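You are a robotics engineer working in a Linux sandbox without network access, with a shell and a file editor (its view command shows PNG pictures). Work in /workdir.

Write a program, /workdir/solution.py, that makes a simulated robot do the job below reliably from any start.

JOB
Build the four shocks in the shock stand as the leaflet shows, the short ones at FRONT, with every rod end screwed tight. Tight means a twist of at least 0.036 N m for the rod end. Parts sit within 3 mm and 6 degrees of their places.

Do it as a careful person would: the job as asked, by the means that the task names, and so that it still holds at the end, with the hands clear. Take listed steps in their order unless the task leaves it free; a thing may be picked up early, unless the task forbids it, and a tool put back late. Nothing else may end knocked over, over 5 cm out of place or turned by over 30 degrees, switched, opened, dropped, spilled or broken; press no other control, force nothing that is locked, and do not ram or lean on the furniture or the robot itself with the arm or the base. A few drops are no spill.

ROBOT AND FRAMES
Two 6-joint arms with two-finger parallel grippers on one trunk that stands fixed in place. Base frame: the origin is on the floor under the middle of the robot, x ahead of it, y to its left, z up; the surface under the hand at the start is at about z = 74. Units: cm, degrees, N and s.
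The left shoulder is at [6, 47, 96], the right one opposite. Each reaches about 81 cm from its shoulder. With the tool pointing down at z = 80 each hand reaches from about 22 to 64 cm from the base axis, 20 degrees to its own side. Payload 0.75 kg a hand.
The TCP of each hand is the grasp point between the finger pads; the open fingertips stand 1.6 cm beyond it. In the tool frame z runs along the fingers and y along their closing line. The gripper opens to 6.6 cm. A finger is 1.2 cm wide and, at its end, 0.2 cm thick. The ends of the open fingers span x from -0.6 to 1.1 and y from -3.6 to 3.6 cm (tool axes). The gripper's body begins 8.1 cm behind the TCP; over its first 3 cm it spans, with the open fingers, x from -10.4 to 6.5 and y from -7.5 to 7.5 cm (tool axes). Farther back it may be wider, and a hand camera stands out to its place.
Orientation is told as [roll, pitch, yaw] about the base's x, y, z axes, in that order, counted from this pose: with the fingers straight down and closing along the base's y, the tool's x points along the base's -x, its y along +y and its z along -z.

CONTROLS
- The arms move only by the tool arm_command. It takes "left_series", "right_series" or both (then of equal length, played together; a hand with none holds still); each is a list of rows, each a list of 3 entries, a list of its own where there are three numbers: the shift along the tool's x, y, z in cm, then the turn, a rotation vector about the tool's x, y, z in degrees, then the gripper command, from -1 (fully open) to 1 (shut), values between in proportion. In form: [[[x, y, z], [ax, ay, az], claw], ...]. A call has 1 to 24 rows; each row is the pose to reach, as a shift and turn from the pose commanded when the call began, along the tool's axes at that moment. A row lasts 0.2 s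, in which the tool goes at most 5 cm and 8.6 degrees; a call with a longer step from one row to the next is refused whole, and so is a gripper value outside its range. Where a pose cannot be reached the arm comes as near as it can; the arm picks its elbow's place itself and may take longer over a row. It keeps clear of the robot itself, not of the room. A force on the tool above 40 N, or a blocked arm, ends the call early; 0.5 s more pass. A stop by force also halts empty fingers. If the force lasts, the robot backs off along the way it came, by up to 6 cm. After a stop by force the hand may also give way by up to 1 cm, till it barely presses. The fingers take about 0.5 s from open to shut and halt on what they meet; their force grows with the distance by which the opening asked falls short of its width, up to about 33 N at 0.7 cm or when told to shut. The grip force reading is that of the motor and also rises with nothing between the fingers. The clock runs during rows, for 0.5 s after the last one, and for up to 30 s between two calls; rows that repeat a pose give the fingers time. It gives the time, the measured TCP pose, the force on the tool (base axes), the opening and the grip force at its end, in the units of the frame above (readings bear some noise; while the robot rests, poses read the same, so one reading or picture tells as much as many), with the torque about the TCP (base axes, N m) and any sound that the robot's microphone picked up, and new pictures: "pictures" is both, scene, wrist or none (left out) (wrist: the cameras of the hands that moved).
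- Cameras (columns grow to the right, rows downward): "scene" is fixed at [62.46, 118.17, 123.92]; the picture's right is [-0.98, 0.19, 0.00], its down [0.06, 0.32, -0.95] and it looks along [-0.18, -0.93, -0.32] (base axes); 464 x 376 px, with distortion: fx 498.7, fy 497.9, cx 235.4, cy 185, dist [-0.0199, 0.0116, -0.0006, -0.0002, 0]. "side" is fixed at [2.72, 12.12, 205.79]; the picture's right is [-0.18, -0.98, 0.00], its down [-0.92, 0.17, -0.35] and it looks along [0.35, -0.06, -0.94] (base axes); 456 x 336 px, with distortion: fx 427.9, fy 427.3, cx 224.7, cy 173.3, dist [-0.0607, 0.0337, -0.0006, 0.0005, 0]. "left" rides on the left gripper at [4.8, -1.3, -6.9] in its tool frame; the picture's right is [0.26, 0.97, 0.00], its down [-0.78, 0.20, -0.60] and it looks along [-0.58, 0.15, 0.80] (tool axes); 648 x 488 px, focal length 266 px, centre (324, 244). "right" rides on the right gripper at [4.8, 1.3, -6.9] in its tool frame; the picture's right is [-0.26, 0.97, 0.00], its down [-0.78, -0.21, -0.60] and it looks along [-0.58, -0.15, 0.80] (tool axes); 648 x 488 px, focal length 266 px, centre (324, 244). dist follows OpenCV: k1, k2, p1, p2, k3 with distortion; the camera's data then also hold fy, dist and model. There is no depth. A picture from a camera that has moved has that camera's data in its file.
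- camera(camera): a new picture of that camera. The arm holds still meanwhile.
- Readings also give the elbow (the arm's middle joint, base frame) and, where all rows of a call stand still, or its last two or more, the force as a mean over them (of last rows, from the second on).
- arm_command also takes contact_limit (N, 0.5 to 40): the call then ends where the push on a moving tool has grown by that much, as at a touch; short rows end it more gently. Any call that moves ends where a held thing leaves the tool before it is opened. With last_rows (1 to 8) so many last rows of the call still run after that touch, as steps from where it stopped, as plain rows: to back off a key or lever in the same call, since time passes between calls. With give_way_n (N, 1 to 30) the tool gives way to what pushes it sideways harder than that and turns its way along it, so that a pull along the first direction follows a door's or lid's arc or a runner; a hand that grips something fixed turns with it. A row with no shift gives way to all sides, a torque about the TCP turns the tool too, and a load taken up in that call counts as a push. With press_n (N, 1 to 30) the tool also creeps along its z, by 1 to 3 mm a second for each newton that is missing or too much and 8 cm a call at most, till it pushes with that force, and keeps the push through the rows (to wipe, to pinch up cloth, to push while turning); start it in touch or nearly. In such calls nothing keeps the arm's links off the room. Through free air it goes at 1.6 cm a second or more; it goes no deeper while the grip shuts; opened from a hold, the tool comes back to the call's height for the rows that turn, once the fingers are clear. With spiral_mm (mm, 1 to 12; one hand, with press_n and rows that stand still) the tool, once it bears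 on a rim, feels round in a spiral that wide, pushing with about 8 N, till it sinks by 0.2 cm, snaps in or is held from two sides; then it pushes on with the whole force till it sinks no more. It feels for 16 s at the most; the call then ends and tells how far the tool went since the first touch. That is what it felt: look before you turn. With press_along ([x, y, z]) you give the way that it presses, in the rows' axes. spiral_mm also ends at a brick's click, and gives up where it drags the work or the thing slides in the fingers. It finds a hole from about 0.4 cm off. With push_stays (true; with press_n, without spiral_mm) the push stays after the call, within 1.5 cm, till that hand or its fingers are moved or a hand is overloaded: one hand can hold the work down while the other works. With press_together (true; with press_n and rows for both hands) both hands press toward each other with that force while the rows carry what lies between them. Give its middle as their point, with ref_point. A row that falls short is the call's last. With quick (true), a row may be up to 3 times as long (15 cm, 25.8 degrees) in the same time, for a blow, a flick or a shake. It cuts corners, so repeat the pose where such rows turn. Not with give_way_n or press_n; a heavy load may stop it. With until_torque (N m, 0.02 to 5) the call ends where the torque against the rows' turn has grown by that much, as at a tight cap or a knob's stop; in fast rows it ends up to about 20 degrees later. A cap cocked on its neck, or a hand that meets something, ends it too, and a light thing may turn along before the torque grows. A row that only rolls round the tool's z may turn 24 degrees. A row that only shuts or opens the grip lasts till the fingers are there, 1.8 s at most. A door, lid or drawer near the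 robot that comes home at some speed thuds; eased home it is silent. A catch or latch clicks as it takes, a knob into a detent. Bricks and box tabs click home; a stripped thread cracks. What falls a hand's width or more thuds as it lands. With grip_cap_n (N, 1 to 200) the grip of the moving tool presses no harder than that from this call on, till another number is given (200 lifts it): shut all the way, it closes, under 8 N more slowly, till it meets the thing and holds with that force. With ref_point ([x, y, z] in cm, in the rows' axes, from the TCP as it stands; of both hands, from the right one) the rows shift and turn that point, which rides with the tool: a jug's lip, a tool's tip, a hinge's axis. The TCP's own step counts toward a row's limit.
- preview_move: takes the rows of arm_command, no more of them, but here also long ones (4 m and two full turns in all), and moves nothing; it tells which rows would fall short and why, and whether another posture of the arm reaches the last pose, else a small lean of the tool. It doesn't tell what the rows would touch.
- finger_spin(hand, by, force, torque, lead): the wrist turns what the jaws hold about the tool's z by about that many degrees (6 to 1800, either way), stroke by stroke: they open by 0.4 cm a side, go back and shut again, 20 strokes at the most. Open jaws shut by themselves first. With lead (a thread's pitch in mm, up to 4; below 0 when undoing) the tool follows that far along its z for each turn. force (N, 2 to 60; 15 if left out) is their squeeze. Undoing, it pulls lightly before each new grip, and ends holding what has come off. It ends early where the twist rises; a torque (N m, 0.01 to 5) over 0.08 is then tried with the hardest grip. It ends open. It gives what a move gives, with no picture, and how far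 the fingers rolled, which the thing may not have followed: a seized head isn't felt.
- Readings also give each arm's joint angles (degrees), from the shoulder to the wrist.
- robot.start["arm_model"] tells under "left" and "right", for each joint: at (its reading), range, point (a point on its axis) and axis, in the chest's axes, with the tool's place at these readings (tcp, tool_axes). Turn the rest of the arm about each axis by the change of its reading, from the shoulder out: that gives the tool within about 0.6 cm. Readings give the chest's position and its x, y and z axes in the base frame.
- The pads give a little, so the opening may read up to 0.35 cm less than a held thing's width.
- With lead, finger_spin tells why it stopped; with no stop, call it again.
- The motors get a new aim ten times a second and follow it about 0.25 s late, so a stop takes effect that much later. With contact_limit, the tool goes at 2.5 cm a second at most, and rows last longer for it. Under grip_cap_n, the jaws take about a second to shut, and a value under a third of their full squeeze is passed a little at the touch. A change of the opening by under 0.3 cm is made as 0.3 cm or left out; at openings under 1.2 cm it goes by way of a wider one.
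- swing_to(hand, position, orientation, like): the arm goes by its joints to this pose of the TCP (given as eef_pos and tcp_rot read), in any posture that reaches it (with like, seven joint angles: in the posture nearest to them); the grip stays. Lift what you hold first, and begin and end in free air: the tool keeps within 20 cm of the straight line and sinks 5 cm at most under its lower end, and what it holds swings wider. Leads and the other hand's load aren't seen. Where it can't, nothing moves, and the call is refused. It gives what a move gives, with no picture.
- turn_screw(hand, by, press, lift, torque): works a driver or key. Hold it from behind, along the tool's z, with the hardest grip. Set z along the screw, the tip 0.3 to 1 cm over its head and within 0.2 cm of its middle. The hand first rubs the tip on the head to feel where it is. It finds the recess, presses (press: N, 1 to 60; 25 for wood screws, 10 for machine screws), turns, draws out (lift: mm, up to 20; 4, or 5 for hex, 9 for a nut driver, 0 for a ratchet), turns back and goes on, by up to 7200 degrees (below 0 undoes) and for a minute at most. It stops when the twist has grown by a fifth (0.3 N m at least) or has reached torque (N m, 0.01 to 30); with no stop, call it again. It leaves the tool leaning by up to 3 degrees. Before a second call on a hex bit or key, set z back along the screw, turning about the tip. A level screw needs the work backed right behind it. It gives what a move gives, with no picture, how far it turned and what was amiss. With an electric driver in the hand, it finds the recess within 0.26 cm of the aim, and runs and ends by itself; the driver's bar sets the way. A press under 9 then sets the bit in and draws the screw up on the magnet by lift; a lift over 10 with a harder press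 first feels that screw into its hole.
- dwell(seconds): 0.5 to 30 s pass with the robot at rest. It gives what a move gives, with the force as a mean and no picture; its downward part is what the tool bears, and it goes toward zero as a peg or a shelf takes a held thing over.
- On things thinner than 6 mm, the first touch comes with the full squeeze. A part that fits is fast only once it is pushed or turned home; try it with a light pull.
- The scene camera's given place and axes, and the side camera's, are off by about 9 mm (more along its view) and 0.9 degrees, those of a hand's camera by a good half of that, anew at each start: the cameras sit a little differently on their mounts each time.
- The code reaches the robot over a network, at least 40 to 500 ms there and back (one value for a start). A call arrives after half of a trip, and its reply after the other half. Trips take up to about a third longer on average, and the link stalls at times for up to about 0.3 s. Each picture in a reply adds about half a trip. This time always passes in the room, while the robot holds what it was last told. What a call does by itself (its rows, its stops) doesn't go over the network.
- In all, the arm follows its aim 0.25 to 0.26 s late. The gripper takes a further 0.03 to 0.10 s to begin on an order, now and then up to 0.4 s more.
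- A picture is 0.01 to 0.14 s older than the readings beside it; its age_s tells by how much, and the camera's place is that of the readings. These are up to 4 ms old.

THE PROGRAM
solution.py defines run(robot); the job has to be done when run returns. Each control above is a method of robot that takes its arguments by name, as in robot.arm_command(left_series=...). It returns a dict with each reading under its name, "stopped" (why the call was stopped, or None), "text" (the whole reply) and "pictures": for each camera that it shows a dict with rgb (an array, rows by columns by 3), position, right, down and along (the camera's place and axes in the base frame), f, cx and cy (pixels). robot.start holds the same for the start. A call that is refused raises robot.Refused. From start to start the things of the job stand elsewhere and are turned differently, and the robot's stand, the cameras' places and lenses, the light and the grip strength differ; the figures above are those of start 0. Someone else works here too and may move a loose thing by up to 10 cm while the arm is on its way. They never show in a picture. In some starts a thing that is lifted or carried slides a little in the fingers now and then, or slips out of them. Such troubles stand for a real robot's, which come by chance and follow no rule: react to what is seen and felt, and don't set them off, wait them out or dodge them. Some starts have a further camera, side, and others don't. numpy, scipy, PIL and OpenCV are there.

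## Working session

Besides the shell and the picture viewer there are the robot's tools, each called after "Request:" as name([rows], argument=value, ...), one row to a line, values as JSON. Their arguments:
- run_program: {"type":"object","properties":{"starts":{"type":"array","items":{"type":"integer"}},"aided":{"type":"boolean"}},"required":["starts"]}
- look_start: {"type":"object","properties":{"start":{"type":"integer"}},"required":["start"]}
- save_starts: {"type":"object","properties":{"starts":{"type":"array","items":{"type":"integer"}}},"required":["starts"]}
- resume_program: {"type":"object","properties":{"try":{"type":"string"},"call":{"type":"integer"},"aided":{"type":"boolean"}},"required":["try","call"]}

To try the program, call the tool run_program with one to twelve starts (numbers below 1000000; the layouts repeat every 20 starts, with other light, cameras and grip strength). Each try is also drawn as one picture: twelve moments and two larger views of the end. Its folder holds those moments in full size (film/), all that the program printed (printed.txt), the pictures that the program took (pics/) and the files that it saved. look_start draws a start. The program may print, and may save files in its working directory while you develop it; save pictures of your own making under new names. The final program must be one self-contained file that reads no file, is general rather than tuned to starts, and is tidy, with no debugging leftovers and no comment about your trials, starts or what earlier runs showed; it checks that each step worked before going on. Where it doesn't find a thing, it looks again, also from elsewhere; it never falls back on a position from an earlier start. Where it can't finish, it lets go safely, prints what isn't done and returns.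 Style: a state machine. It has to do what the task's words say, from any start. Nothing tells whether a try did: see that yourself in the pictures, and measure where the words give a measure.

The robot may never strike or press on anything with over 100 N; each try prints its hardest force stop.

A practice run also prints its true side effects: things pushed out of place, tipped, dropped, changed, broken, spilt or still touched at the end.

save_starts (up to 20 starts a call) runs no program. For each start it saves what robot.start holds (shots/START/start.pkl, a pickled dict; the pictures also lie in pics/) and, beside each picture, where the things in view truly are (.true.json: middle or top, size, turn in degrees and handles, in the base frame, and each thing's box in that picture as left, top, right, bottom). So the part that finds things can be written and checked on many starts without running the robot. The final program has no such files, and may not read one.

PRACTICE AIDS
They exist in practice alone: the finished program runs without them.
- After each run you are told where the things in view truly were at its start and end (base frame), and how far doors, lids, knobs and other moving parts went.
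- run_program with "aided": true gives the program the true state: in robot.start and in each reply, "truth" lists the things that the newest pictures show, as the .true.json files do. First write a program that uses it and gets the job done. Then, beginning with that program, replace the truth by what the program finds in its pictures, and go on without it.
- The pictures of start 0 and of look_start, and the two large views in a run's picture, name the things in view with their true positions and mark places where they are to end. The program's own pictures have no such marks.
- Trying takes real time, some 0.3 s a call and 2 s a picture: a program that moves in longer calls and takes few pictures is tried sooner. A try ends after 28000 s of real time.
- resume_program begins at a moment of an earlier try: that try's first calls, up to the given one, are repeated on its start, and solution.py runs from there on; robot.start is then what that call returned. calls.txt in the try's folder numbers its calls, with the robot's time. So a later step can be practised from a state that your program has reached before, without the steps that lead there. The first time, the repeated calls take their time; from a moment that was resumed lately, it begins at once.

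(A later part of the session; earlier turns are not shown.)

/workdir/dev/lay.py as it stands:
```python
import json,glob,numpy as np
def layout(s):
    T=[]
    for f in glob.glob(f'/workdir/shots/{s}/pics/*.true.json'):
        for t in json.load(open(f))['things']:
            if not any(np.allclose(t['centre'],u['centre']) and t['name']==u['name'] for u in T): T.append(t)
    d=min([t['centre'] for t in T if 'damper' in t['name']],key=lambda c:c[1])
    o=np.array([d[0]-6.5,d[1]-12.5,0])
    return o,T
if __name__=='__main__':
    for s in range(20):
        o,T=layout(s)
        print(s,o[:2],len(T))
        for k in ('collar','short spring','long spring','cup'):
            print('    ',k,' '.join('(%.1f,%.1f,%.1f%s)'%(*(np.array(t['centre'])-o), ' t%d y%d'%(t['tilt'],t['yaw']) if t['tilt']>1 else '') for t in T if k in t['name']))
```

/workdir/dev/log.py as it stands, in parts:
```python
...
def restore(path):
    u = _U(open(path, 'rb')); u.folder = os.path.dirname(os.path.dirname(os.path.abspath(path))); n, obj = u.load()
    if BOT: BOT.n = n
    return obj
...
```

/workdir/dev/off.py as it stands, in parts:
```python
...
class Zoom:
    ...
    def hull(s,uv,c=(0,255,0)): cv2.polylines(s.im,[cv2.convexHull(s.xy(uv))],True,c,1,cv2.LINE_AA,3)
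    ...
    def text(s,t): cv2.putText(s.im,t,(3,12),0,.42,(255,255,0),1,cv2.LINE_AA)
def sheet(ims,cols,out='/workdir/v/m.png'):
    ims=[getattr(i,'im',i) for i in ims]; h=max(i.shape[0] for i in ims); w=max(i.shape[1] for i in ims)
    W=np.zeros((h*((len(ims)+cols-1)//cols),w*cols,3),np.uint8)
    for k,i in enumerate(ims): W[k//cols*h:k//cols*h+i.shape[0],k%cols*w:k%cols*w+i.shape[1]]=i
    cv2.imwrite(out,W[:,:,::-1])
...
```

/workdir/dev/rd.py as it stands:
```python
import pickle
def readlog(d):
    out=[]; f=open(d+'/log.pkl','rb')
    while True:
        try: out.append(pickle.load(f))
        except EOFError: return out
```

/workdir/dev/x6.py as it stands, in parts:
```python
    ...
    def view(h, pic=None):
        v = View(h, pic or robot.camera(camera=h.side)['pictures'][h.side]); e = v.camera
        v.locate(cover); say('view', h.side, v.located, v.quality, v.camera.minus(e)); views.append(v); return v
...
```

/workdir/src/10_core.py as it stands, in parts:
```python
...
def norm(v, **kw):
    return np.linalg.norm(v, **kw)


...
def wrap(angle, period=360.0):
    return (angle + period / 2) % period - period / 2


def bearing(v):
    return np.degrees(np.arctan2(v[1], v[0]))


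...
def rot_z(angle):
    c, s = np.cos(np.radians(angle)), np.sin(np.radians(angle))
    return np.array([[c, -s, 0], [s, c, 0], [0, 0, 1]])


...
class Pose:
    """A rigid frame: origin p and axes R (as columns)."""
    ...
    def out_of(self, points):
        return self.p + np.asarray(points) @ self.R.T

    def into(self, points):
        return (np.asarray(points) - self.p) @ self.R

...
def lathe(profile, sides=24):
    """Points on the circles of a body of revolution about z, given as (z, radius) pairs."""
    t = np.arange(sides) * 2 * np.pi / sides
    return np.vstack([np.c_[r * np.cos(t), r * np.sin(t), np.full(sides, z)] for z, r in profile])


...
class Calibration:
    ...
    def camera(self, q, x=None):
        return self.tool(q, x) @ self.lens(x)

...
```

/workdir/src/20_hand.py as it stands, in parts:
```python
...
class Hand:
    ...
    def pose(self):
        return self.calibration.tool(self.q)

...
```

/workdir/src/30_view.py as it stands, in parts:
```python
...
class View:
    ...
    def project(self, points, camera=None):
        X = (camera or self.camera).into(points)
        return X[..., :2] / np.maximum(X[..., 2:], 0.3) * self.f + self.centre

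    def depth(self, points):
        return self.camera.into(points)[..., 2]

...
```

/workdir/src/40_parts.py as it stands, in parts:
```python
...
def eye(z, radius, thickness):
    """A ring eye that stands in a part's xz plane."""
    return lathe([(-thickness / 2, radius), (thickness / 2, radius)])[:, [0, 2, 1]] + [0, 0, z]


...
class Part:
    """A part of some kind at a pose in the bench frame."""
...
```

Request:
run_program(starts=[0,2,10,5], aided=true)

```text
start 0: the program ran to its end; ended at 920 s after 386 calls; force stops 0; side effects: none; picture: runs/012_start0/film.png
truly, at the start (base frame, cm): short damper middle [51.5, 16.2, 80.4], turned -90.0 degrees; spring collar middle [35.0, 35.7, 74.4], turned -95.0 degrees; short spring middle [57.3, -14.5, 77.0], turned 55.0 degrees; spring cup middle [33.5, 6.9, 75.3], turned -90.0 degrees; short damper middle [51.5, 27.2, 80.4], turned -65.0 degrees; spring collar middle [33.5, 20.4, 75.3], turned -90.0 degrees; short spring middle [37.5, -22.5, 77.9], turned 45.0 degrees; spring cup middle [30.0, 1.3, 75.3], turned 36.0 degrees; long damper middle [51.5, 10.7, 81.2], turned -110.0 degrees; spring collar middle [33.5, 14.6, 75.3], turned -90.0 degrees; long spring middle [38.8, -27.4, 78.7], turned 71.0 degrees; spring cup middle [39.6, -16.2, 75.3], turned 1.0 degrees; long damper middle [51.5, 21.7, 81.2], turned -80.0 degrees; spring collar middle [42.5, 39.4, 74.4], turned -126.0 degrees; long spring middle [46.7, -30.3, 78.7], turned -114.0 degrees; spring cup middle [42.7, -20.5, 75.3], turned -87.0 degrees
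truly, at the end (base frame, cm): short damper middle [45.0, 5.4, 81.2], turned -84.0 degrees; spring collar middle [35.0, 35.7, 74.4], turned -95.0 degrees; short spring middle [57.3, -14.5, 77.0], turned 55.0 degrees; spring cup middle [33.5, 6.9, 75.3], turned -90.0 degrees; short damper middle [45.0, 0.7, 81.2], turned -90.0 degrees; spring collar middle [33.5, 20.4, 75.3], turned -90.0 degrees; short spring middle [37.5, -22.5, 77.9], turned 45.0 degrees; spring cup middle [30.0, 1.3, 75.3], turned 36.0 degrees; long damper middle [45.0, -4.2, 82.0], turned -93.0 degrees; spring collar middle [33.5, 14.6, 75.3], turned -90.0 degrees; long spring middle [38.8, -27.4, 78.7], turned 71.0 degrees; spring cup middle [39.6, -16.2, 75.3], turned 1.0 degrees; long damper middle [51.5, 10.7, 81.2], turned 19.0 degrees; spring collar middle [42.5, 39.4, 74.4], turned -126.0 degrees; long spring middle [46.7, -30.3, 78.7], turned -114.0 degrees; spring cup middle [42.7, -20.5, 75.3], turned -87.0 degrees
Setback: the right hand has no free way
Setback: the right hand has no free way
Setback: the right hand has no free way
Setback: the left arm stopped: stopped in row 6 (left hand): the held thing left the tool; the commanded pose is now the measured one
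Setback: a long damper slipped from the fingers
Setback: the right hand has no free way
Not done: the long damper of shock 4 is not in place; the collar of shock 1 is not in place; the collar of shock 2 is not in place; the collar of shock 3 is not in place; the collar of shock 4 is not in place; the short spring of shock 1 is not in place; the short spring of shock 2 is not in place; the long spring of shock 3 is not in place; the long spring of shock 4 is not in place; the cup of shock 1 is not in place; the cup of shock 2 is not in place; the cup of shock 3 is not in place; the cup of shock 4 is not in place; the rod end of shock 1 is not in place; the rod end of shock 2 is not in place; the rod end of shock 3 is not in place; the rod end of shock 4 is not in place

start 2: the program ran to its end; ended at 354 s after 189 calls; force stops 0; side effects: none; picture: runs/012_start2/film.png
truly, at the start (base frame, cm): short damper middle [56.5, -3.8, 80.4], turned -90.0 degrees; spring collar middle [38.5, 6.2, 75.3], turned -90.0 degrees; short spring middle [63.4, -17.9, 77.0], turned 170.0 degrees; spring cup middle [33.3, -23.3, 74.9], turned 78.0 degrees; short damper middle [56.5, 7.2, 80.4], turned -65.0 degrees; spring collar middle [33.7, -0.2, 75.2], turned 180.0 degrees; short spring middle [34.3, -34.1, 77.9], turned -13.0 degrees; spring cup middle [39.8, -28.0, 75.3], turned 66.0 degrees; long damper middle [56.5, -9.3, 81.2], turned -110.0 degrees; spring collar middle [38.5, -5.4, 75.3], turned -90.0 degrees; long spring middle [51.4, -53.2, 78.7], turned 178.0 degrees; spring cup middle [37.8, -11.7, 75.3], turned -128.0 degrees; long damper middle [56.5, 1.7, 81.2], turned -80.0 degrees; spring collar middle [46.0, 6.2, 75.3], turned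 -90.0 degrees; long spring middle [57.8, -53.2, 78.7], turned 88.0 degrees; spring cup middle [43.1, -39.8, 75.3], turned -41.0 degrees
truly, at the end (base frame, cm): short damper middle [50.0, -19.4, 81.2], turned -94.0 degrees; spring collar middle [38.5, 6.2, 75.3], turned -90.0 degrees; short spring middle [63.4, -17.9, 77.0], turned 170.0 degrees; spring cup middle [33.3, -23.3, 74.9], turned 78.0 degrees; short damper middle [50.0, -14.6, 81.2], turned -90.0 degrees; spring collar middle [33.7, -0.2, 75.2], turned 180.0 degrees; short spring middle [34.3, -34.1, 77.9], turned -13.0 degrees; spring cup middle [39.8, -28.0, 75.3], turned 66.0 degrees; long damper middle [50.0, -29.0, 82.0], turned -95.0 degrees; spring collar middle [38.5, -5.4, 75.3], turned -90.0 degrees; long spring middle [51.4, -53.2, 78.7], turned 178.0 degrees; spring cup middle [37.8, -11.7, 75.3], turned -128.0 degrees; long damper middle [50.0, -24.2, 82.0], turned -96.0 degrees; spring collar middle [46.0, 6.2, 75.3], turned -90.0 degrees; long spring middle [57.8, -53.2, 78.7], turned 88.0 degrees; spring cup middle [43.1, -39.8, 75.3], turned -41.0 degrees
Not done: the collar of shock 1 is not in place; the collar of shock 2 is not in place; the collar of shock 3 is not in place; the collar of shock 4 is not in place; the short spring of shock 1 is not in place; the short spring of shock 2 is not in place; the long spring of shock 3 is not in place; the long spring of shock 4 is not in place; the cup of shock 1 is not in place; the cup of shock 2 is not in place; the cup of shock 3 is not in place; the cup of shock 4 is not in place; the rod end of shock 1 is not in place; the rod end of shock 2 is not in place; the rod end of shock 3 is not in place; the rod end of shock 4 is not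 in place

start 10: the program ran to its end; ended at 297 s after 156 calls; force stops 0; side effects: none; picture: runs/012_start10/film.png
truly, at the start (base frame, cm): short damper middle [56.5, 16.2, 80.4], turned -90.0 degrees; spring collar middle [38.5, 26.2, 75.3], turned -90.0 degrees; short spring middle [62.1, -4.8, 77.0], turned -52.0 degrees; spring cup middle [45.9, -17.9, 75.3], turned 70.0 degrees; short damper middle [56.5, 27.2, 80.4], turned -65.0 degrees; spring collar middle [45.1, 37.6, 74.4], turned -86.0 degrees; short spring middle [46.6, -23.3, 77.9], turned 6.0 degrees; spring cup middle [37.6, 3.9, 75.3], turned -59.0 degrees; long damper middle [56.5, 10.7, 81.2], turned -110.0 degrees; spring collar middle [38.5, 14.6, 75.3], turned -90.0 degrees; long spring middle [48.9, -37.7, 75.2], turned 4.0 degrees; spring cup middle [38.5, -4.7, 75.3], turned -90.0 degrees; long damper middle [56.5, 21.7, 81.2], turned -80.0 degrees; spring collar middle [29.9, 30.0, 74.4], turned -25.0 degrees; long spring middle [55.1, -41.2, 77.8], turned 160.0 degrees; spring cup middle [38.5, -10.5, 75.3], turned -90.0 degrees
truly, at the end (base frame, cm): short damper middle [50.0, 5.3, 81.2], turned -88.0 degrees; spring collar middle [38.5, 26.2, 75.3], turned -90.0 degrees; short spring middle [62.1, -4.8, 77.0], turned -52.0 degrees; spring cup middle [45.9, -17.9, 75.3], turned 70.0 degrees; short damper middle [50.0, 0.6, 81.2], turned -84.0 degrees; spring collar middle [45.1, 37.6, 74.4], turned -86.0 degrees; short spring middle [46.6, -23.3, 77.9], turned 6.0 degrees; spring cup middle [37.6, 3.9, 75.3], turned -59.0 degrees; long damper middle [50.0, -9.0, 82.0], turned -84.0 degrees; spring collar middle [38.5, 14.6, 75.3], turned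 -90.0 degrees; long spring middle [48.9, -37.7, 75.2], turned 4.0 degrees; spring cup middle [38.5, -4.7, 75.3], turned -90.0 degrees; long damper middle [49.9, -4.1, 82.0], turned -90.0 degrees; spring collar middle [29.9, 30.0, 74.4], turned -25.0 degrees; long spring middle [55.1, -41.2, 77.8], turned 160.0 degrees; spring cup middle [38.5, -10.5, 75.3], turned -90.0 degrees
Not done: the collar of shock 1 is not in place; the collar of shock 2 is not in place; the collar of shock 3 is not in place; the collar of shock 4 is not in place; the short spring of shock 1 is not in place; the short spring of shock 2 is not in place; the long spring of shock 3 is not in place; the long spring of shock 4 is not in place; the cup of shock 1 is not in place; the cup of shock 2 is not in place; the cup of shock 3 is not in place; the cup of shock 4 is not in place; the rod end of shock 1 is not in place; the rod end of shock 2 is not in place; the rod end of shock 3 is not in place; the rod end of shock 4 is not in place

start 5: the program ran to its end; ended at 185 s after 95 calls; force stops 0; side effects: shock damper0 is still touched; picture: runs/012_start5/film.png
truly, at the start (base frame, cm): short damper middle [51.5, 11.2, 80.4], turned -90.0 degrees; spring collar middle [33.5, 21.2, 75.3], turned -90.0 degrees; short spring middle [54.7, -26.8, 77.9], turned -89.0 degrees; spring cup middle [30.8, 1.5, 75.3], turned 72.0 degrees; short damper middle [51.5, 22.2, 80.4], turned -65.0 degrees; spring collar middle [33.5, 15.4, 75.3], turned -90.0 degrees; short spring middle [35.5, -15.9, 77.9], turned -46.0 degrees; spring cup middle [29.7, -27.6, 75.3], turned -139.0 degrees; long damper middle [51.5, 5.7, 81.2], turned -110.0 degrees; spring collar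 middle [33.5, 9.6, 75.3], turned -90.0 degrees; long spring middle [42.5, -41.8, 77.8], turned -27.0 degrees; spring cup middle [37.5, -21.0, 75.3], turned 122.0 degrees; long damper middle [51.5, 16.7, 81.2], turned -80.0 degrees; spring collar middle [41.0, 21.2, 75.3], turned -90.0 degrees; long spring middle [51.5, -45.8, 77.8], turned 35.0 degrees; spring cup middle [38.9, -25.9, 75.3], turned -54.0 degrees
truly, at the end (base frame, cm): short damper middle [37.8, 46.4, 99.4], turned -29.0 degrees; spring collar middle [33.5, 21.2, 75.3], turned -90.0 degrees; short spring middle [54.7, -26.8, 77.9], turned -89.0 degrees; spring cup middle [30.8, 1.5, 75.3], turned 72.0 degrees; short damper middle [45.0, -4.4, 81.2], turned -83.0 degrees; spring collar middle [33.5, 15.4, 75.3], turned -90.0 degrees; short spring middle [35.5, -15.9, 77.9], turned -46.0 degrees; spring cup middle [29.7, -27.6, 75.3], turned -139.0 degrees; long damper middle [51.5, 5.7, 81.2], turned -110.0 degrees; spring collar middle [33.5, 9.6, 75.3], turned -90.0 degrees; long spring middle [42.5, -41.8, 77.8], turned -27.0 degrees; spring cup middle [37.5, -21.0, 75.3], turned 122.0 degrees; long damper middle [51.5, 16.7, 81.2], turned -80.0 degrees; spring collar middle [41.0, 21.2, 75.3], turned -90.0 degrees; long spring middle [51.5, -45.8, 77.8], turned 35.0 degrees; spring cup middle [38.9, -25.9, 75.3], turned -54.0 degrees
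Setback: the right hand has no free way
Setback: the right hand has no free way
Setback: the right hand has no free way
Setback: the right hand has no free way
Setback: the right hand has no free way
Setback: the right hand has no free way
Setback: the right hand has no free way
Not done: the short damper of shock 1 is not in place; the long damper of shock 3 is not in place; the long damper of shock 4 is not in place; the collar of shock 1 is not in place; the collar of shock 2 is not in place; the collar of shock 3 is not in place; the collar of shock 4 is not in place; the short spring of shock 1 is not in place; the short spring of shock 2 is not in place; the long spring of shock 3 is not in place; the long spring of shock 4 is not in place; the cup of shock 1 is not in place; the cup of shock 2 is not in place; the cup of shock 3 is not in place; the cup of shock 4 is not in place; the rod end of shock 1 is not in place; the rod end of shock 2 is not in place; the rod end of shock 3 is not in place; the rod end of shock 4 is not in place
```

```bash
cd /workdir; cut -c1-215 runs/012_start10/log.txt | sed -n '48,125p'; tail -1 runs/012_start10/log.txt
```

```text
[47 92]     short damper [ 6.47 29.05 80.43] tilt 1 sup 2.1
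[47 92]     collar [-11.53  16.43  75.31] tilt 0 sup 4.5
[47 92]     short spring [12.13 -3.07 77.  ] tilt 0 sup 4.4
[47 92]     cup [-12.45   5.74  75.35] tilt 0 sup 6.2
[47 92]     cup [-11.54  -2.86  75.35] tilt 0 sup 6.0
[47 92]     cup [-11.53  -8.68  75.35] tilt 0 sup 5.9
[47 92]     short spring [ -3.4  -21.54  77.9 ] tilt 0 sup 5.5
[47 92]     rod end [-11.53 -18.52  76.2 ] tilt 0 sup 5.5
[47 92]     rod end [-11.53 -23.03  76.2 ] tilt 0 sup 3.5
[47 92]     rod end [-11.54 -27.55  76.2 ] tilt 0 sup 2.8
[47 92]     rod end [-12.12 -14.8   76.2 ] tilt 0 sup 5.5
[47 92]     long spring [  5.18 -39.45  77.8 ] tilt 0 sup 2.6
[47 92]     long spring [ -1.04 -35.91  75.28] tilt 90 sup 1.8
[47 92]     cup [ -4.14 -16.09  75.35] tilt 0 sup 6.0
[47 92]     collar [-11.53  28.01  75.3 ] tilt 0 sup 3.6
[47 92]     collar [-20.16  31.87  74.4 ] tilt 0 sup 3.3
[47 92]     collar [-4.89 39.51 74.4 ] tilt 0 sup 1.9
[47 92]    leaflet [ 17.15 -12.99  18.79  33.98]
[47 92] == choose
[47 92] ROUTE left short damper [ 6.49 18.02 80.44] -> [0.  7.2] the short damper of shock 1 cost 1.3 lean 15 cpu 1.7
[47 92] == approach
[48 105]    move l 10 to [ 5.79 18.4  92.72] miss [ 0.02 -0.18  0.03] dq [ 0.14  0.09 -0.19 -0.   -0.1   0.04] F [3.0, -2.8, 0.3] T [0.01, -0.03, 0.07] op 2.0 0.1 
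[49 105]    look l True 249 0.85 [ 0.01 -0.01 -0.    0.01 -0.01  0.  ]
[49 105]    examine True short damper [ 6.48 18.01 80.45] yaw 90 tilt 0.1 [0.73 0.78] ['short damper [ 6.5 18.  80.4] y-90.0 t0']
[49 105] == pick
[50 108]    move l 6 to [ 6.58 17.96 86.25] miss [-0.1  -0.07  0.01] dq [ 0.08 -0.06  0.07  0.13  0.09 -0.05] F [-5.7, 4.1, -0.8] T [-0.06, -0.05, -0.08] op 2.0 0.0 
[51 109]    move l 1 to [ 6.58 17.95 86.25] miss [0.03 0.05 0.09] dq [-0.02 -0.04 -0.09 -0.12  0.17  0.22] F [-6.4, 3.4, -0.2] T [0.02, -0.1, -0.01] op 2.0 0.1 
[51 109]    settled l [0.03 0.05 0.09] [ 0.2  -0.14  0.25]
[52 110]    move l 1 to [ 6.58 17.95 85.35] miss [-0.03  0.03  0.02] dq [ 0.02  0.01 -0.09 -0.1   0.25 -0.19] F [-4.6, 3.9, -0.9] T [-0.06, -0.04, -0.06] op 2.0 0.0 
[52 110]    settled l [-0.04  0.04  0.02] [ 0.55  0.38 -0.2 ]
[53 111]    opening l 0.0 -> 0.24 32.4 
[54 113]    move l 4 to [ 6.5  17.92 88.37] miss [-0.05  0.01 -0.1 ] dq [-0.    0.12 -0.08  0.07  0.2   0.06] F [0.7, -0.9, -0.9] T [0.05, 0.11, 0.03] op 0.24 33.6 
[54 113] == carry
[55 119]    move l 22 to [ 0.04  7.16 89.44] miss [-0.14 -0.12 -0.08] dq [ 0.18 -0.03  0.22 -0.02 -0.22 -0.11] F [2.3, -1.3, -0.8] T [-0.08, -0.03, -0.09] op 0.24 33.1 
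[56 119]    look l True 196 0.78 [ 0.02 -0.02  0.01 -0.04 -0.04 -0.  ]
[57 124]    move r 18 to [-2.01 -2.4  86.59] miss [-0.05 -0.01 -0.03] dq [ 0.01 -0.01 -0.09 -0.61  0.07  0.71] F [-2.0, -1.2, 0.1] T [0.0, 0.07, 0.02] op 6.6 0.0 
[58 124]    look r True 175 0.86 [ 0.01  0.   -0.01 -0.01  0.01 -0.01]
[58 124]    load True mid [-0.13  7.15 84.54] yaw 76 tilt 0.6 held-nominal [  -0.09    0.09   -0.06  -30.97   -0.74 -115.91] agree [0.61 0.87 0.77 0.81] ['short damper [-0.1  7.2 84.4] y-103.0 t0']
[59 126]    move l 3 to [ 0.09  7.15 89.33] miss [ 0.09  0.22 -0.09] dq [-0.2   0.03  0.08 -0.01  0.14 -0.06] F [-1.9, 3.0, -1.2] T [-0.01, 0.05, -0.07] op 0.24 32.5 
[60 126]    look l True 248 0.79 [ 0.   -0.01 -0.01 -0.01  0.01 -0.01]
[61 126]    look r True 169 0.83 [ 0.01  0.01  0.    0.    0.   -0.01]
[61 126]    load True mid [ 0.12  7.4  84.39] yaw 82 tilt 0.1 held-nominal [  -0.15    0.08   -0.01  -28.61   -0.83 -107.69] agree [0.61 0.91 0.78 0.79] ['short damper [ 0.1  7.4 84.3] y-90.0 t0']
[62 128]    move l 2 to [ 0.06  7.18 89.37] miss [-0.1   0.05 -0.16] dq [ 0.02  0.23 -0.2   0.06  0.46 -0.25] F [-5.8, 5.7, -2.5] T [-0.03, -0.09, -0.02] op 0.24 32.7 
[63 128]    look l True 255 0.75 [ 0.   -0.   -0.   -0.01 -0.    0.  ]
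[64 128]    look r True 168 0.83 [ 0.01  0.   -0.    0.    0.   -0.  ]
[64 128]    load True mid [-0.13  7.28 84.37] yaw 96 tilt 0.5 held-nominal [  -0.15    0.07   -0.02  -30.23   -0.71 -113.86] agree [0.61 0.95 0.77 0.77] ['short damper [-0.1  7.3 84.3] y-81.0 t0']
[64 128] == insert
[65 131]    move l 2 to [ 0.05  7.17 87.79] miss [ 0.02 -0.02  0.04] dq [-0.04  0.11 -0.31  0.13  0.28 -0.  ] F [-1.3, 0.8, -0.8] T [-0.03, -0.08, -0.01] op 0.24 32.8 
[65 131]    settled l [-0.01 -0.02  0.04] [-0.03  0.14  0.08]
[66 133]    move l 4 to [ 0.13  7.1  86.03] miss [ 0.02 -0.05  0.2 ] dq [-0.01 -0.08 -0.23  0.09  0.21 -0.05] F [1.1, -1.0, 0.2] T [0.03, 0.09, 0.03] op 0.24 33.0 
[67 135]    move l 4 to [ 0.18  7.06 85.52] miss [ 0.07 -0.07  0.66] dq [-0.   -0.49 -0.3   0.01  0.37 -0.05] F [-4.7, 3.4, 0.0] T [0.07, 0.01, 0.0] op 0.24 33.0 
[67 135] == release
[68 136]    opening l 1.38 -> 1.34 0.0 
[69 138]    move l 3 to [ 0.32  6.94 88.68] miss [-0.02 -0.04 -0.07] dq [ 0.03  0.03  0.07  0.04 -0.14 -0.04] F [3.2, -3.0, 0.1] T [-0.09, -0.05, -0.07] op 1.34 0.1 
[69 138] == check
[70 138]    look l True 245 0.68 [ 0.    0.   -0.01  0.   -0.    0.01]
[71 138]    look r True 151 0.74 [ 0.01 -0.   -0.01 -0.01 -0.   -0.01]
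[71 138] CHECK short damper [ 0.03 -0.07  0.1 ] tilt 0.1 sup 0.74 tries 0 ['short damper [ 0.   7.1 81.2] y-88.0 t0']
[71 138] == choose
[71 138] ROUTE left short damper [ 6.46 28.99 80.43] -> [0.  2.4] the short damper of shock 2 cost 1.9 lean 30 cpu 0.7
[71 138] == approach
[72 143]    move l 14 to [ 5.14 30.03 92.43] miss [ 0.09 -0.03  0.08] dq [-0.02  0.04 -0.15  0.16 -0.06 -0.1 ] F [1.4, -1.6, -0.8] T [0.0, -0.06, 0.03] op 1.96 0.0 
[73 143]    look l True 159 0.80 [ 0.01  0.   -0.01  0.04 -0.01  0.03]
[73 143]    examine True short damper [ 6.46 29.05 80.43] yaw 90 tilt 0.3 [0.78 0.81] ['short damper [ 6.5 29.  80.4] y-65.0 t0']
[73 143] == pick
[74 146]    move l 6 to [ 6.47 29.01 86.3 ] miss [ 0.01 -0.02 -0.01] dq [-0.03  0.    0.1   0.41 -0.16 -0.52] F [0.1, -0.3, -0.6] T [-0.04, -0.08, -0.01] op 1.96 0.0 
[74 146]    settled l [ 0.01 -0.03 -0.01] [-0.11 -0.15 -0.14]
[75 148]    move l 1 to [ 6.48 29.01 85.4 ] miss [-0.09  0.02 -0.15] dq [ 0.01  0.13 -0.04 -0.21  0.28 -0.  ] F [-1.1, 0.2, -0.7] T [0.09, 0.03, -0.15] op 1.96 0.0 
[76 149]    move l 1 to [ 6.48 29.01 85.4 ] miss [ 0.05 -0.03 -0.05] dq [ 0.02  0.09 -0.    0.15 -0.22 -0.05] F [0.7, -0.7, -0.5] T [-0.02, -0.02, 0.02] op 1.96 0.2 
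[76 149]    settled l [ 0.05 -0.03 -0.05] [-0.01  0.21  0.02]
[77 150]    opening l 0.0 -> 0.26 32.7 
[78 152]    move l 4 to [ 6.47 28.93 88.34] miss [-0.07  0.06 -0.12] dq [-0.02  0.04  0.12 -0.11  0.02  0.15] F [0.5, -0.5, -1.3] T [0.06, -0.02, 0.06] op 0.26 33.1 
[78 152] == carry
[79 157]    move r 18 to [-10.69 -45.37 103.87] miss [-0.08  0.03  0.05] dq [ 0.12 -0.21  0.15 -0.09 -0.03  0.01] F [-1.3, 0.7, -1.1] T [0.05, -0.12, -0.03] op 6.6 0.1 
[81 164]    move l 29 to [ 0.1   2.35 89.43] miss [-0.17 -0.18  0.13] dq [ 0.22 -0.08 -0.07  0.03  0.09  0.01] F [-2.4, 0.3, -1.3] T [-0.08, -0.06, 0.06] op 0.26 33.1 
[82 164]    look l True 141 0.72 [-0.  0.  0. -0.  0. -0.]
[83 170]    move r 19 to [-2.53 -7.17 86.82] miss [-0.08 -0.05  0.05] dq [-0.03 -0.16  0.26  0.22  0.12 -0.19] F [-1.7, -0.9, 0.5] T [-0.12, 0.03, -0.08] op 6.6 0.1 
[84 170]    look r True 198 0.85 [ 0.01  0.01  0.    0.01  0.   -0.  ]
[156 297] end; real 355 s, cpu 23 s
```

```bash
cd /workdir && grep -h "ROUTE\|CHECK\|SETBACK\| load \|put_aside" runs/012_start0/log.txt | cut -c1-230 | head -70
```

```text
[47 103] ROUTE left short damper [ 6.52 18.01 80.45] -> [0.  7.2] the short damper of shock 1 cost 1.2 lean 10 cpu 1.1
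[59 138]    load True mid [-0.15  6.89 84.53] yaw 77 tilt 0.8 held-nominal [  -0.13   -0.02   -0.06  -21.24   -0.56 -122.74] agree [0.51 0.92 0.77 0.82] ['short damper [-0.1  6.9 84.4] y-92.0 t1']
[62 140]    load True mid [-0.21  7.22 84.46] yaw 99 tilt 0.4 held-nominal [  -0.04    0.03   -0.1   -23.     -0.55 -131.86] agree [0.52 0.9  0.76 0.86] ['short damper [-0.2  7.2 84.4] y-80.0 t0']
[65 143]    load True mid [-0.09  7.08 84.41] yaw 85 tilt 0.1 held-nominal [   0.13    0.     -0.06  -22.47   -0.38 -126.75] agree [0.52 0.93 0.77 0.85] ['short damper [-0.1  7.1 84.3] y-89.0 t0']
[74 156]    load True mid [-0.06  7.13 84.54] yaw 88 tilt 2.3 held-nominal [   0.37   -0.03   -0.14  -24.79    1.14 -124.13] agree [0.54 0.94 0.76 0.85] ['short damper [-0.1  7.1 84.4] y-84.0 t2']
[82 168] CHECK short damper [ 0.03 -0.    0.05] tilt 0.2 sup 0.81 tries 1 ['short damper [ 0.   7.2 81.2] y-84.0 t0']
[82 168] ROUTE left short damper [ 6.5  29.03 80.44] -> [0.  2.4] the short damper of shock 2 cost 1.5 lean 20 cpu 0.9
[96 205]    load True mid [-0.2   2.14 84.62] yaw 119 tilt 0.3 held-nominal [  -0.21   -0.01    0.16  -57.23   -0.16 -159.48] agree [0.69 0.94 0.79 0.52] ['short damper [-0.2  2.2 84.6] y-68.0 t1']
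[98 208] SETBACK the right hand has no free way
[103 226]    load True mid [-0.07  2.49 84.31] yaw 105 tilt 0.5 held-nominal [  -0.13   -0.03    0.16  -51.8    -0.5  -146.37] agree [0.69 0.96 0.8  0.65] ['short damper [-0.1  2.5 84.2] y-67.0 t1']
[105 228] SETBACK the right hand has no free way
[110 245]    load True mid [ 0.02  2.34 84.55] yaw 107 tilt 0.2 held-nominal [  -0.11   -0.04    0.17  -52.83   -0.23 -148.2 ] agree [0.69 0.97 0.79 0.65] ['short damper [ 0.   2.4 84.5] y-67.0 t0']
[112 248] SETBACK the right hand has no free way
[117 264]    load True mid [-0.17  2.53 84.53] yaw 119 tilt 0.3 held-nominal [  -0.15   -0.04    0.16  -56.73   -0.27 -158.91] agree [0.69 0.95 0.78 0.62] ['short damper [-0.1  2.5 84.5] y-67.0 t0']
[120 267]    load True mid [ 0.04  2.54 84.67] yaw 89 tilt 0.2 held-nominal [  -0.27    0.07    0.12  -56.22   -0.42 -158.4 ] agree [0.69 0.89 0.77 0.52] ['short damper [ 0.1  2.5 84.5] y-96.0 t1']
[129 281]    load True mid [-0.06  2.47 84.35] yaw 87 tilt 0.6 held-nominal [  -0.11   -0.02    0.09  -55.87   -0.33 -155.22] agree [0.69 0.91 0.77 0.55] ['short damper [-0.1  2.5 84.2] y-92.0 t0']
[138 294] CHECK short damper [-0.07  0.04  0.2 ] tilt 0.1 sup 0.63 tries 1 ['short damper [ 0.   2.5 81.2] y-90.0 t0']
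[138 294] ROUTE left long damper [ 6.5  12.5  81.22] -> [ 0.  -2.4] the long damper of shock 3 cost 1.6 lean 30 cpu 0.4
[152 330]    load True mid [-0.27 -2.62 85.54] yaw 59 tilt 0.8 held-nominal [ -0.17  -0.05   0.03 -55.28  -0.94 -97.54] agree [0.68 0.84 0.79 0.72] ['long damper [-0.2 -2.7 85.4] y-123.0 t0']
[156 336]    load True mid [ 0.06 -2.18 84.99] yaw 90 tilt 0.7 held-nominal [ -0.02  -0.06   0.02 -55.68  -0.21 -97.07] agree [0.66 0.95 0.81 0.81] ['long damper [ 0.1 -2.2 84.9] y-93.0 t1']
[162 344] CHECK long damper [ 0.04 -0.01  0.12] tilt 0.1 sup 0.80 tries 0 ['long damper [ 0.  -2.4 82. ] y-93.0 t0']
[162 344] ROUTE left long damper [ 6.5  23.53 81.21] -> [ 0.  -7.2] the long damper of shock 4 cost 3.1 lean 40 cpu 0.1
[175 381]    load True mid [-0.19 -7.09 85.11] yaw 157 tilt 0.3 held-nominal [  0.05  -0.03   0.08 103.54  -0.16 124.74] agree [0.49 0.94 0.82 0.6 ] ['long damper [-0.2 -7.  85. ] y-60.0 t0']
[175 381] == put_aside
[181 401]    load True mid [ 6.63 12.36 84.11] yaw 173 tilt 0.1 held-nominal [ -0.12  -0.07   0.08  84.98  -0.4  102.69] agree [0.5  0.94 0.79 0.96] ['long damper [ 6.6 12.4 84. ] y-73.0 t0']
[184 404]    load True mid [ 6.54 12.59 83.95] yaw 160 tilt 0.2 held-nominal [-0.07  0.    0.09 74.79 -0.26 90.21] agree [0.49 0.85 0.8  0.94] ['long damper [ 6.5 12.6 83.9] y-102.0 t0']
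[187 408]    load True mid [ 6.48 12.56 83.86] yaw 112 tilt 0.1 held-nominal [ -0.08   0.01   0.11  95.52  -0.02 114.96] agree [0.5  0.96 0.8  0.95] ['long damper [ 6.5 12.6 83.8] y-118.0 t0']
[190 412]    load True mid [ 6.29 12.37 83.92] yaw 102 tilt 0.2 held-nominal [   0.     -0.06    0.06 -107.74   -0.11 -129.63] agree [0.5  0.95 0.8  0.94] ['long damper [ 6.3 12.4 83.8] y-86.0 t0']
[198 424] CHECK long damper [0.08 0.1  0.09] tilt 0.2 sup 0.84 tries 0 ['long damper [ 6.6 12.6 81.2] y-43.0 t0']
[198 424] ROUTE left long damper [ 6.59 12.61 81.29] -> [ 0.  -7.2] the long damper of shock 4 cost 2.9 lean 40 cpu 0.2
[212 463]    load True mid [-0.12 -7.53 85.5 ] yaw -143 tilt 0.6 held-nominal [-0.16 -0.02  0.06 65.82  0.39 78.09] agree [0.5  0.95 0.8  0.64] ['long damper [-0.1 -7.5 85.4] y-24.0 t1']
[212 463] == put_aside
[218 478]    load True mid [ 6.25 12.24 83.66] yaw -110 tilt 0.5 held-nominal [-0.03 -0.07  0.02 65.45  0.24 77.18] agree [0.5  0.95 0.79 0.88] ['long damper [ 6.2 12.4 83.5] y8.0 t0']
[228 491] CHECK long damper [ 0.06 -0.06  0.07] tilt 0.1 sup 0.83 tries 0 ['long damper [ 6.5 12.4 81.2] y8.0 t0']
[228 491] ROUTE left long damper [ 6.55 12.44 81.27] -> [ 0.  -7.2] the long damper of shock 4 cost 2.9 lean 40 cpu 0.1
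[236 510] SETBACK the left arm stopped: stopped in row 6 (left hand): the held thing left the tool; the commanded pose is now the measured one
[244 531]    load False mid [-0.29 -7.36 85.29] yaw -107 tilt 0.1 held-nominal [-0.05  0.05 -0.01 41.94 -0.3  50.89] agree [0.5  0.1  0.81 0.01] []
[244 531] SETBACK a long damper slipped from the fingers
[377 893] SETBACK the right hand has no free way
```

```bash
cd /workdir && cat > dev/t_yaw.py <<'E'
exec(open('/workdir/dev/off.py').read())
import re
def cases(pat='012_*'):
    for d in sorted(glob.glob('/workdir/runs/'+pat)):
        for l in open(d+'/log.txt'):
            m=re.match(r'\[(\d+) \d+\]\s+load True.*damper \[.*\] y(-?[\d.]+) t',l)
            if m:
                p,views,c=restore(d+'/ck/%04d_load.pkl'%int(m[1]))
                if len(views)>1: yield d[-6:]+' '+m[1],p,views,c,float(m[2])
if __name__=='__main__':
    ims=[]
    for name,p,views,c,yaw in cases():
        v=views[1]; e=p.pose.out_of([0,0,.7]); uv=np.rint(v.project(e)).astype(int); h=20
        z=Zoom(np.clip(v.rgb*v.gain,0,255),(uv[0]-h,uv[1]-h,uv[0]+h,uv[1]+h),4.4,.6)
        t=Pose(p.pose.p,p.pose.R@rot_z(yaw-bearing(p.pose.R[:,0]))); z.hull(v.project(t.out_of(p.kind.pieces[0][0])),(0,255,0))
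        ray=e-v.camera.p
        z.text('%s d%.0f a%.0f e%.0f'%(name[-7:],norm(ray),wrap(bearing(ray)-yaw,180),wrap(bearing(p.pose.R[:,0])-yaw,180))); ims.append(z)
    print(len(ims)); sheet(ims[:48],8)
E
python3 dev/t_yaw.py
```

```text
41
```

View /workdir/v/m.png

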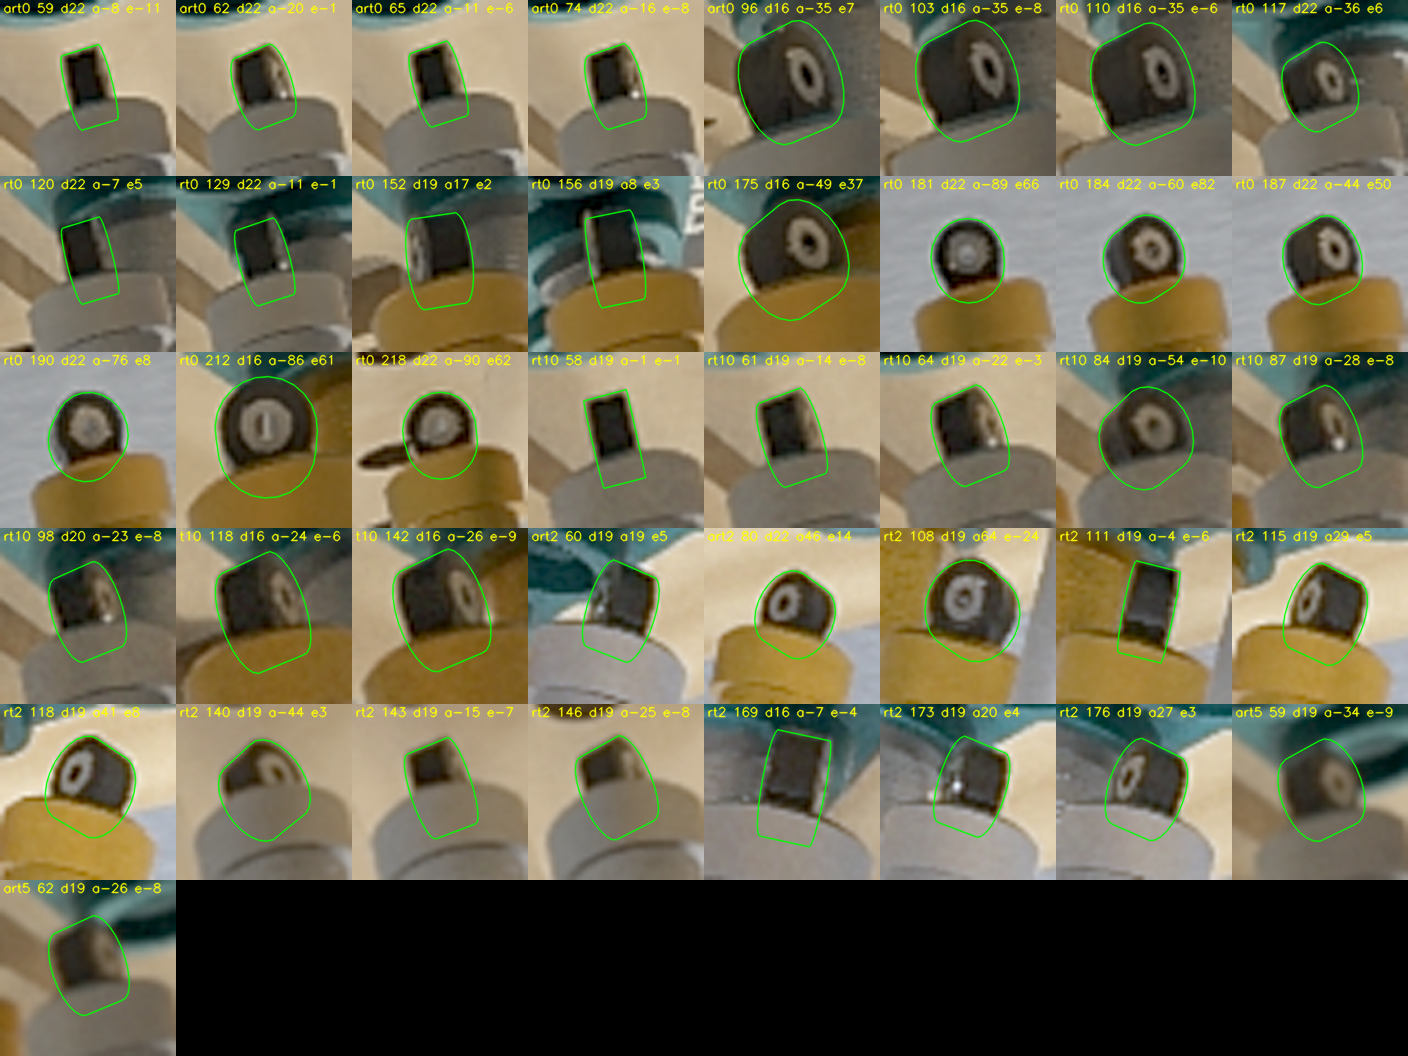

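```bash
cd /workdir && cat > dev/t_yaw2.py <<'E'
exec(open('/workdir/dev/t_yaw.py').read().split("if __name__")[0])
C=list(cases())
def errors(part,view,spins,P):
    er,et,br,bt,hr,span,blur=P
    centre=np.rint(view.project(part.pose.out_of([0,0,.63]))).astype(int); half=int(1.0*view.f/view.depth(part.pose.p))+2
    level=(view.rgb*view.gain)[centre[1]-half:centre[1]+half,centre[0]-half:centre[0]+half].max(2)
    def paint(pose,shapes):
        im=np.full((8*half,8*half),255,np.uint8)
        for pts,val in shapes:
            uv=((view.project(pose.out_of(pts))-centre+half+.5)*4-.5)*8
            cv2.fillConvexPoly(im,cv2.convexHull(uv.astype(np.int32)),val,shift=3)
        return cv2.GaussianBlur(cv2.resize(im,level.shape,interpolation=cv2.INTER_AREA)/255.,(0,0),blur)
    free=paint(part.pose,[(lathe([(1.25,1.25),(2.3,1.25)]),0)])>.95
    near=(paint(part.pose,[(lathe([(-.1,.6),(.2,.8),(1.3,.8)]),0)])<.5)&free
    dark=np.percentile(level[near],12); bright=np.clip((level-dark)/span,0,1)
    out=[]
    for s in spins:
        pose=Pose(part.pose.p,part.pose.R@rot_z(s)); side=np.sign(pose.into(view.camera.p)[1])
        m=paint(pose,[(eye(.63,er,et),0),(eye(.63,br,bt)+[0,side*(et+bt)/2,0],255),(eye(.63,hr,0)+[0,side*(et/2+bt),0],100)])
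        out.append(((np.clip(m*1.5,0,1)-bright)[near]**2).mean())
    return np.array(out)
spins=np.arange(-90,90,3.)
def test(P,show=False):
    E=[]
    for name,p,views,c,yaw in C:
        q=Part(p.kind,Pose(p.pose.p,p.pose.R@rot_z(yaw-bearing(p.pose.R[:,0])))); e=errors(q,views[1],spins,P); k=e.argmin()
        a,b,cc=e[k-1],e[k],e[(k+1)%len(e)]; E.append(spins[k]+3*(a-cc)/(2*(a-2*b+cc)))
        if show: print(name,'a %.0f err %.1f'%(wrap(bearing(p.pose.p-views[1].camera.p)-yaw,180),E[-1]),'min %.3f true %.3f'%(e.min(),e[30]))
    E=np.abs(E); return np.minimum(E,15).mean(),np.median(E),(E>7).sum()
if __name__=='__main__':
    P=[.6,.6,.33,.04,.13,45,.6]; best=test(P); print(best)
    for it in range(2):
      for k,d in enumerate([.03,.04,.03,.03,.06,12,.2]):
        for sg in (1,-1):
            while True:
                Q=list(P); Q[k]+=sg*d
                if Q[k]<=0: break
                r=test(Q)
                if r[0]<best[0]-.02: P,best=Q,r; print(np.array(P),best)
                else: break
    test(P,True)
E
time python3 dev/t_yaw2.py
```

```text
(np.float64(4.399863223461689), np.float64(4.4136610312153834), np.int64(5))
[ 0.57  0.6   0.33  0.04  0.13 45.    0.6 ] (np.float64(3.59185318278838), np.float64(3.226103051926605), np.int64(3))
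[ 0.54  0.6   0.33  0.04  0.13 45.    0.6 ] (np.float64(3.1178484563580873), np.float64(2.4241025423734985), np.int64(2))
[ 0.51  0.6   0.33  0.04  0.13 45.    0.6 ] (np.float64(2.9490485013585572), np.float64(2.140597094337277), np.int64(3))
[ 0.51  0.56  0.33  0.04  0.13 45.    0.6 ] (np.float64(2.7747495472984274), np.float64(1.8684941958817463), np.int64(5))
[ 0.51  0.56  0.33  0.04  0.19 45.    0.6 ] (np.float64(2.6868408798284045), np.float64(1.890631128829968), np.int64(5))
[ 0.51  0.56  0.33  0.04  0.25 45.    0.6 ] (np.float64(2.647239761489172), np.float64(1.7904941213826853), np.int64(5))
start0 59 a -8 err -1.3 min 0.023 true 0.023
start0 62 a -20 err -0.8 min 0.033 true 0.033
start0 65 a -11 err -2.2 min 0.027 true 0.028
start0 74 a -16 err -3.7 min 0.033 true 0.035
start0 96 a -35 err 4.3 min 0.181 true 0.184
start0 103 a -35 err -0.1 min 0.190 true 0.190
start0 110 a -35 err 0.8 min 0.163 true 0.163
start0 117 a -36 err 7.9 min 0.321 true 0.337
start0 120 a -7 err 8.3 min 0.164 true 0.179
start0 129 a -11 err 1.4 min 0.329 true 0.329
start0 152 a 17 err -7.0 min 0.175 true 0.182
start0 156 a 8 err -0.7 min 0.337 true 0.337
start0 175 a -49 err -1.2 min 0.290 true 0.290
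start0 181 a -89 err -4.1 min 0.101 true 0.103
start0 184 a -60 err -5.6 min 0.120 true 0.123
start0 187 a -44 err -1.8 min 0.099 true 0.100
start0 190 a -76 err -3.1 min 0.131 true 0.133
start0 212 a -86 err -4.5 min 0.222 true 0.223
start0 218 a -90 err -3.7 min 0.106 true 0.110
tart10 58 a -1 err 0.4 min 0.023 true 0.023
tart10 61 a -14 err -1.7 min 0.030 true 0.030
tart10 64 a -22 err -0.3 min 0.036 true 0.036
tart10 84 a -54 err 1.5 min 0.288 true 0.288
tart10 87 a -28 err 7.5 min 0.216 true 0.222
tart10 98 a -23 err 0.8 min 0.282 true 0.282
tart10 118 a -24 err 2.1 min 0.149 true 0.150
tart10 142 a -26 err -2.9 min 0.134 true 0.138
start2 60 a 19 err 3.4 min 0.170 true 0.173
start2 80 a 46 err 2.6 min 0.072 true 0.074
start2 108 a 64 err 8.6 min 0.132 true 0.141
start2 111 a -4 err -0.9 min 0.061 true 0.061
start2 115 a 29 err 2.0 min 0.070 true 0.071
start2 118 a 41 err 2.8 min 0.088 true 0.092
start2 140 a -44 err -0.1 min 0.070 true 0.070
start2 143 a -15 err -1.0 min 0.037 true 0.037
start2 146 a -25 err -0.8 min 0.047 true 0.047
start2 169 a -7 err 0.7 min 0.260 true 0.260
start2 173 a 20 err -1.5 min 0.153 true 0.153
start2 176 a 27 err -1.2 min 0.210 true 0.210
start5 59 a -34 err 1.1 min 0.246 true 0.246
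start5 62 a -26 err -2.1 min 0.123 true 0.124
real	0m18.794s
user	0m18.901s
sys	0m0.052s
```

```bash
cd /workdir && cat > dev/t_yaw3.py <<'E'
exec(open('/workdir/dev/t_yaw.py').read().split("if __name__")[0])
C=list(cases())
def errors(part,view,spins,P):
    er,et,br,bt,hr,gam,blur,sw=P
    centre=np.rint(view.project(part.pose.out_of([0,0,.63]))).astype(int); half=int(1.2*view.f/view.depth(part.pose.p))+2
    patch=(view.rgb[centre[1]-half:centre[1]+half,centre[0]-half:centre[0]+half]*view.gain/255)**gam
    def area(pose,pts):
        im=np.zeros((8*half,8*half),np.uint8)
        uv=((view.project(pose.out_of(pts))-centre+half+.5)*4-.5)*8
        cv2.fillConvexPoly(im,cv2.convexHull(uv.astype(np.int32)),255,shift=3)
        return cv2.GaussianBlur(cv2.resize(im,patch.shape[:2],interpolation=cv2.INTER_AREA)/255.,(0,0),blur)
    cap=area(part.pose,lathe([(1.25,1.25),(2.3,1.25)]))>.05
    swept=area(part.pose,lathe([(0,.35),(.25,.6),(.63,.7),(1.3,.7)]))>sw
    w=(~cap&~swept).astype(float); behind=cv2.GaussianBlur(patch*w[...,None],(0,0),1.5,)+1e-3*cv2.GaussianBlur(patch*w[...,None],(0,0),5)
    behind/=(cv2.GaussianBlur(w,(0,0),1.5)+1e-3*cv2.GaussianBlur(w,(0,0),5)+1e-12)[...,None]
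    near=swept&~cap; out=[]
    for s in spins:
        pose=Pose(part.pose.p,part.pose.R@rot_z(s)); side=np.sign(pose.into(view.camera.p)[1])
        ring=area(pose,eye(.63,er,et)); bush=area(pose,eye(.63,br,bt)+[0,side*(et+bt)/2,0])-area(pose,eye(.63,hr,0)+[0,side*(et/2+bt),0])
        body=np.maximum(ring,bush)
        y=(patch-behind*(1-body)[...,None])[near].ravel(); A=np.repeat(np.c_[body[near],bush[near]],3,0)
        c=np.linalg.lstsq(A,y,rcond=None)[0]; c[1]=max(c[1],.05)
        out.append(((A@c-y)**2).mean())
    return np.array(out)
spins=np.arange(-90,90,3.)
def test(P,show=False):
    E=[]
    for name,p,views,c,yaw in C:
        q=Part(p.kind,Pose(p.pose.p,p.pose.R@rot_z(yaw-bearing(p.pose.R[:,0])))); e=errors(q,views[1],spins,P); k=e.argmin()
        a,b,cc=e[k-1],e[k],e[(k+1)%len(e)]; E.append(spins[k]+3*(a-cc)/(2*(a-2*b+cc)))
        if show: print('a%.0f:%.1f'%(wrap(bearing(p.pose.p-views[1].camera.p)-yaw,180),E[-1]),end='  ')
    E=np.abs(E); return np.array([np.minimum(E,15).mean(),np.median(E),(E>7).sum()])
if __name__=='__main__':
    P=[.58,.6,.33,.04,.13,.6,.6,.1]; best=test(P); print(best)
    for it in range(2):
      for k,d in enumerate([.02,.03,.03,.03,.05,.2,.15,.08]):
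        for sg in (1,-1):
            while True:
                Q=list(P); Q[k]+=sg*d
                if Q[k]<=0: break
                r=test(Q)
                if r[0]<best[0]-.02: P,best=Q,r; print(np.array(P),best)
                else: break
    test(P,True)
E
time python3 dev/t_yaw3.py
```

```text
[3.26 3.09 2.  ]
[0.56 0.6  0.33 0.04 0.13 0.6  0.6  0.1 ] [2.91 2.29 2.  ]
[0.56 0.57 0.33 0.04 0.13 0.6  0.6  0.1 ] [2.81 2.2  4.  ]
[0.56 0.57 0.36 0.04 0.13 0.6  0.6  0.1 ] [2.62 2.13 3.  ]
[0.56 0.57 0.36 0.04 0.13 0.4  0.6  0.1 ] [2.59 2.14 3.  ]
a-8:-3.2  a-20:-2.1  a-11:-3.3  a-16:-2.8  a-35:13.4  a-35:-2.1  a-35:1.7  a-36:10.7  a-7:7.4  a-11:1.4  a17:1.3  a8:0.2  a-49:-5.5  a-89:-0.2  a-60:-3.2  a-44:-0.1  a-76:4.2  a-86:2.6  a-90:-2.0  a-1:0.4  a-14:-2.4  a-22:-1.6  a-54:-0.0  a-28:2.6  a-23:-1.5  a-24:-0.5  a-26:-3.4  a19:1.8  a46:2.2  a64:2.6  a-4:0.4  a29:-1.3  a41:0.1  a-44:-0.2  a-15:-2.6  a-25:-2.1  a-7:-2.6  a20:-3.1  a27:-1.5  a-34:-3.0  a-26:-3.1  
real	0m25.393s
user	0m25.447s
sys	0m0.108s
```

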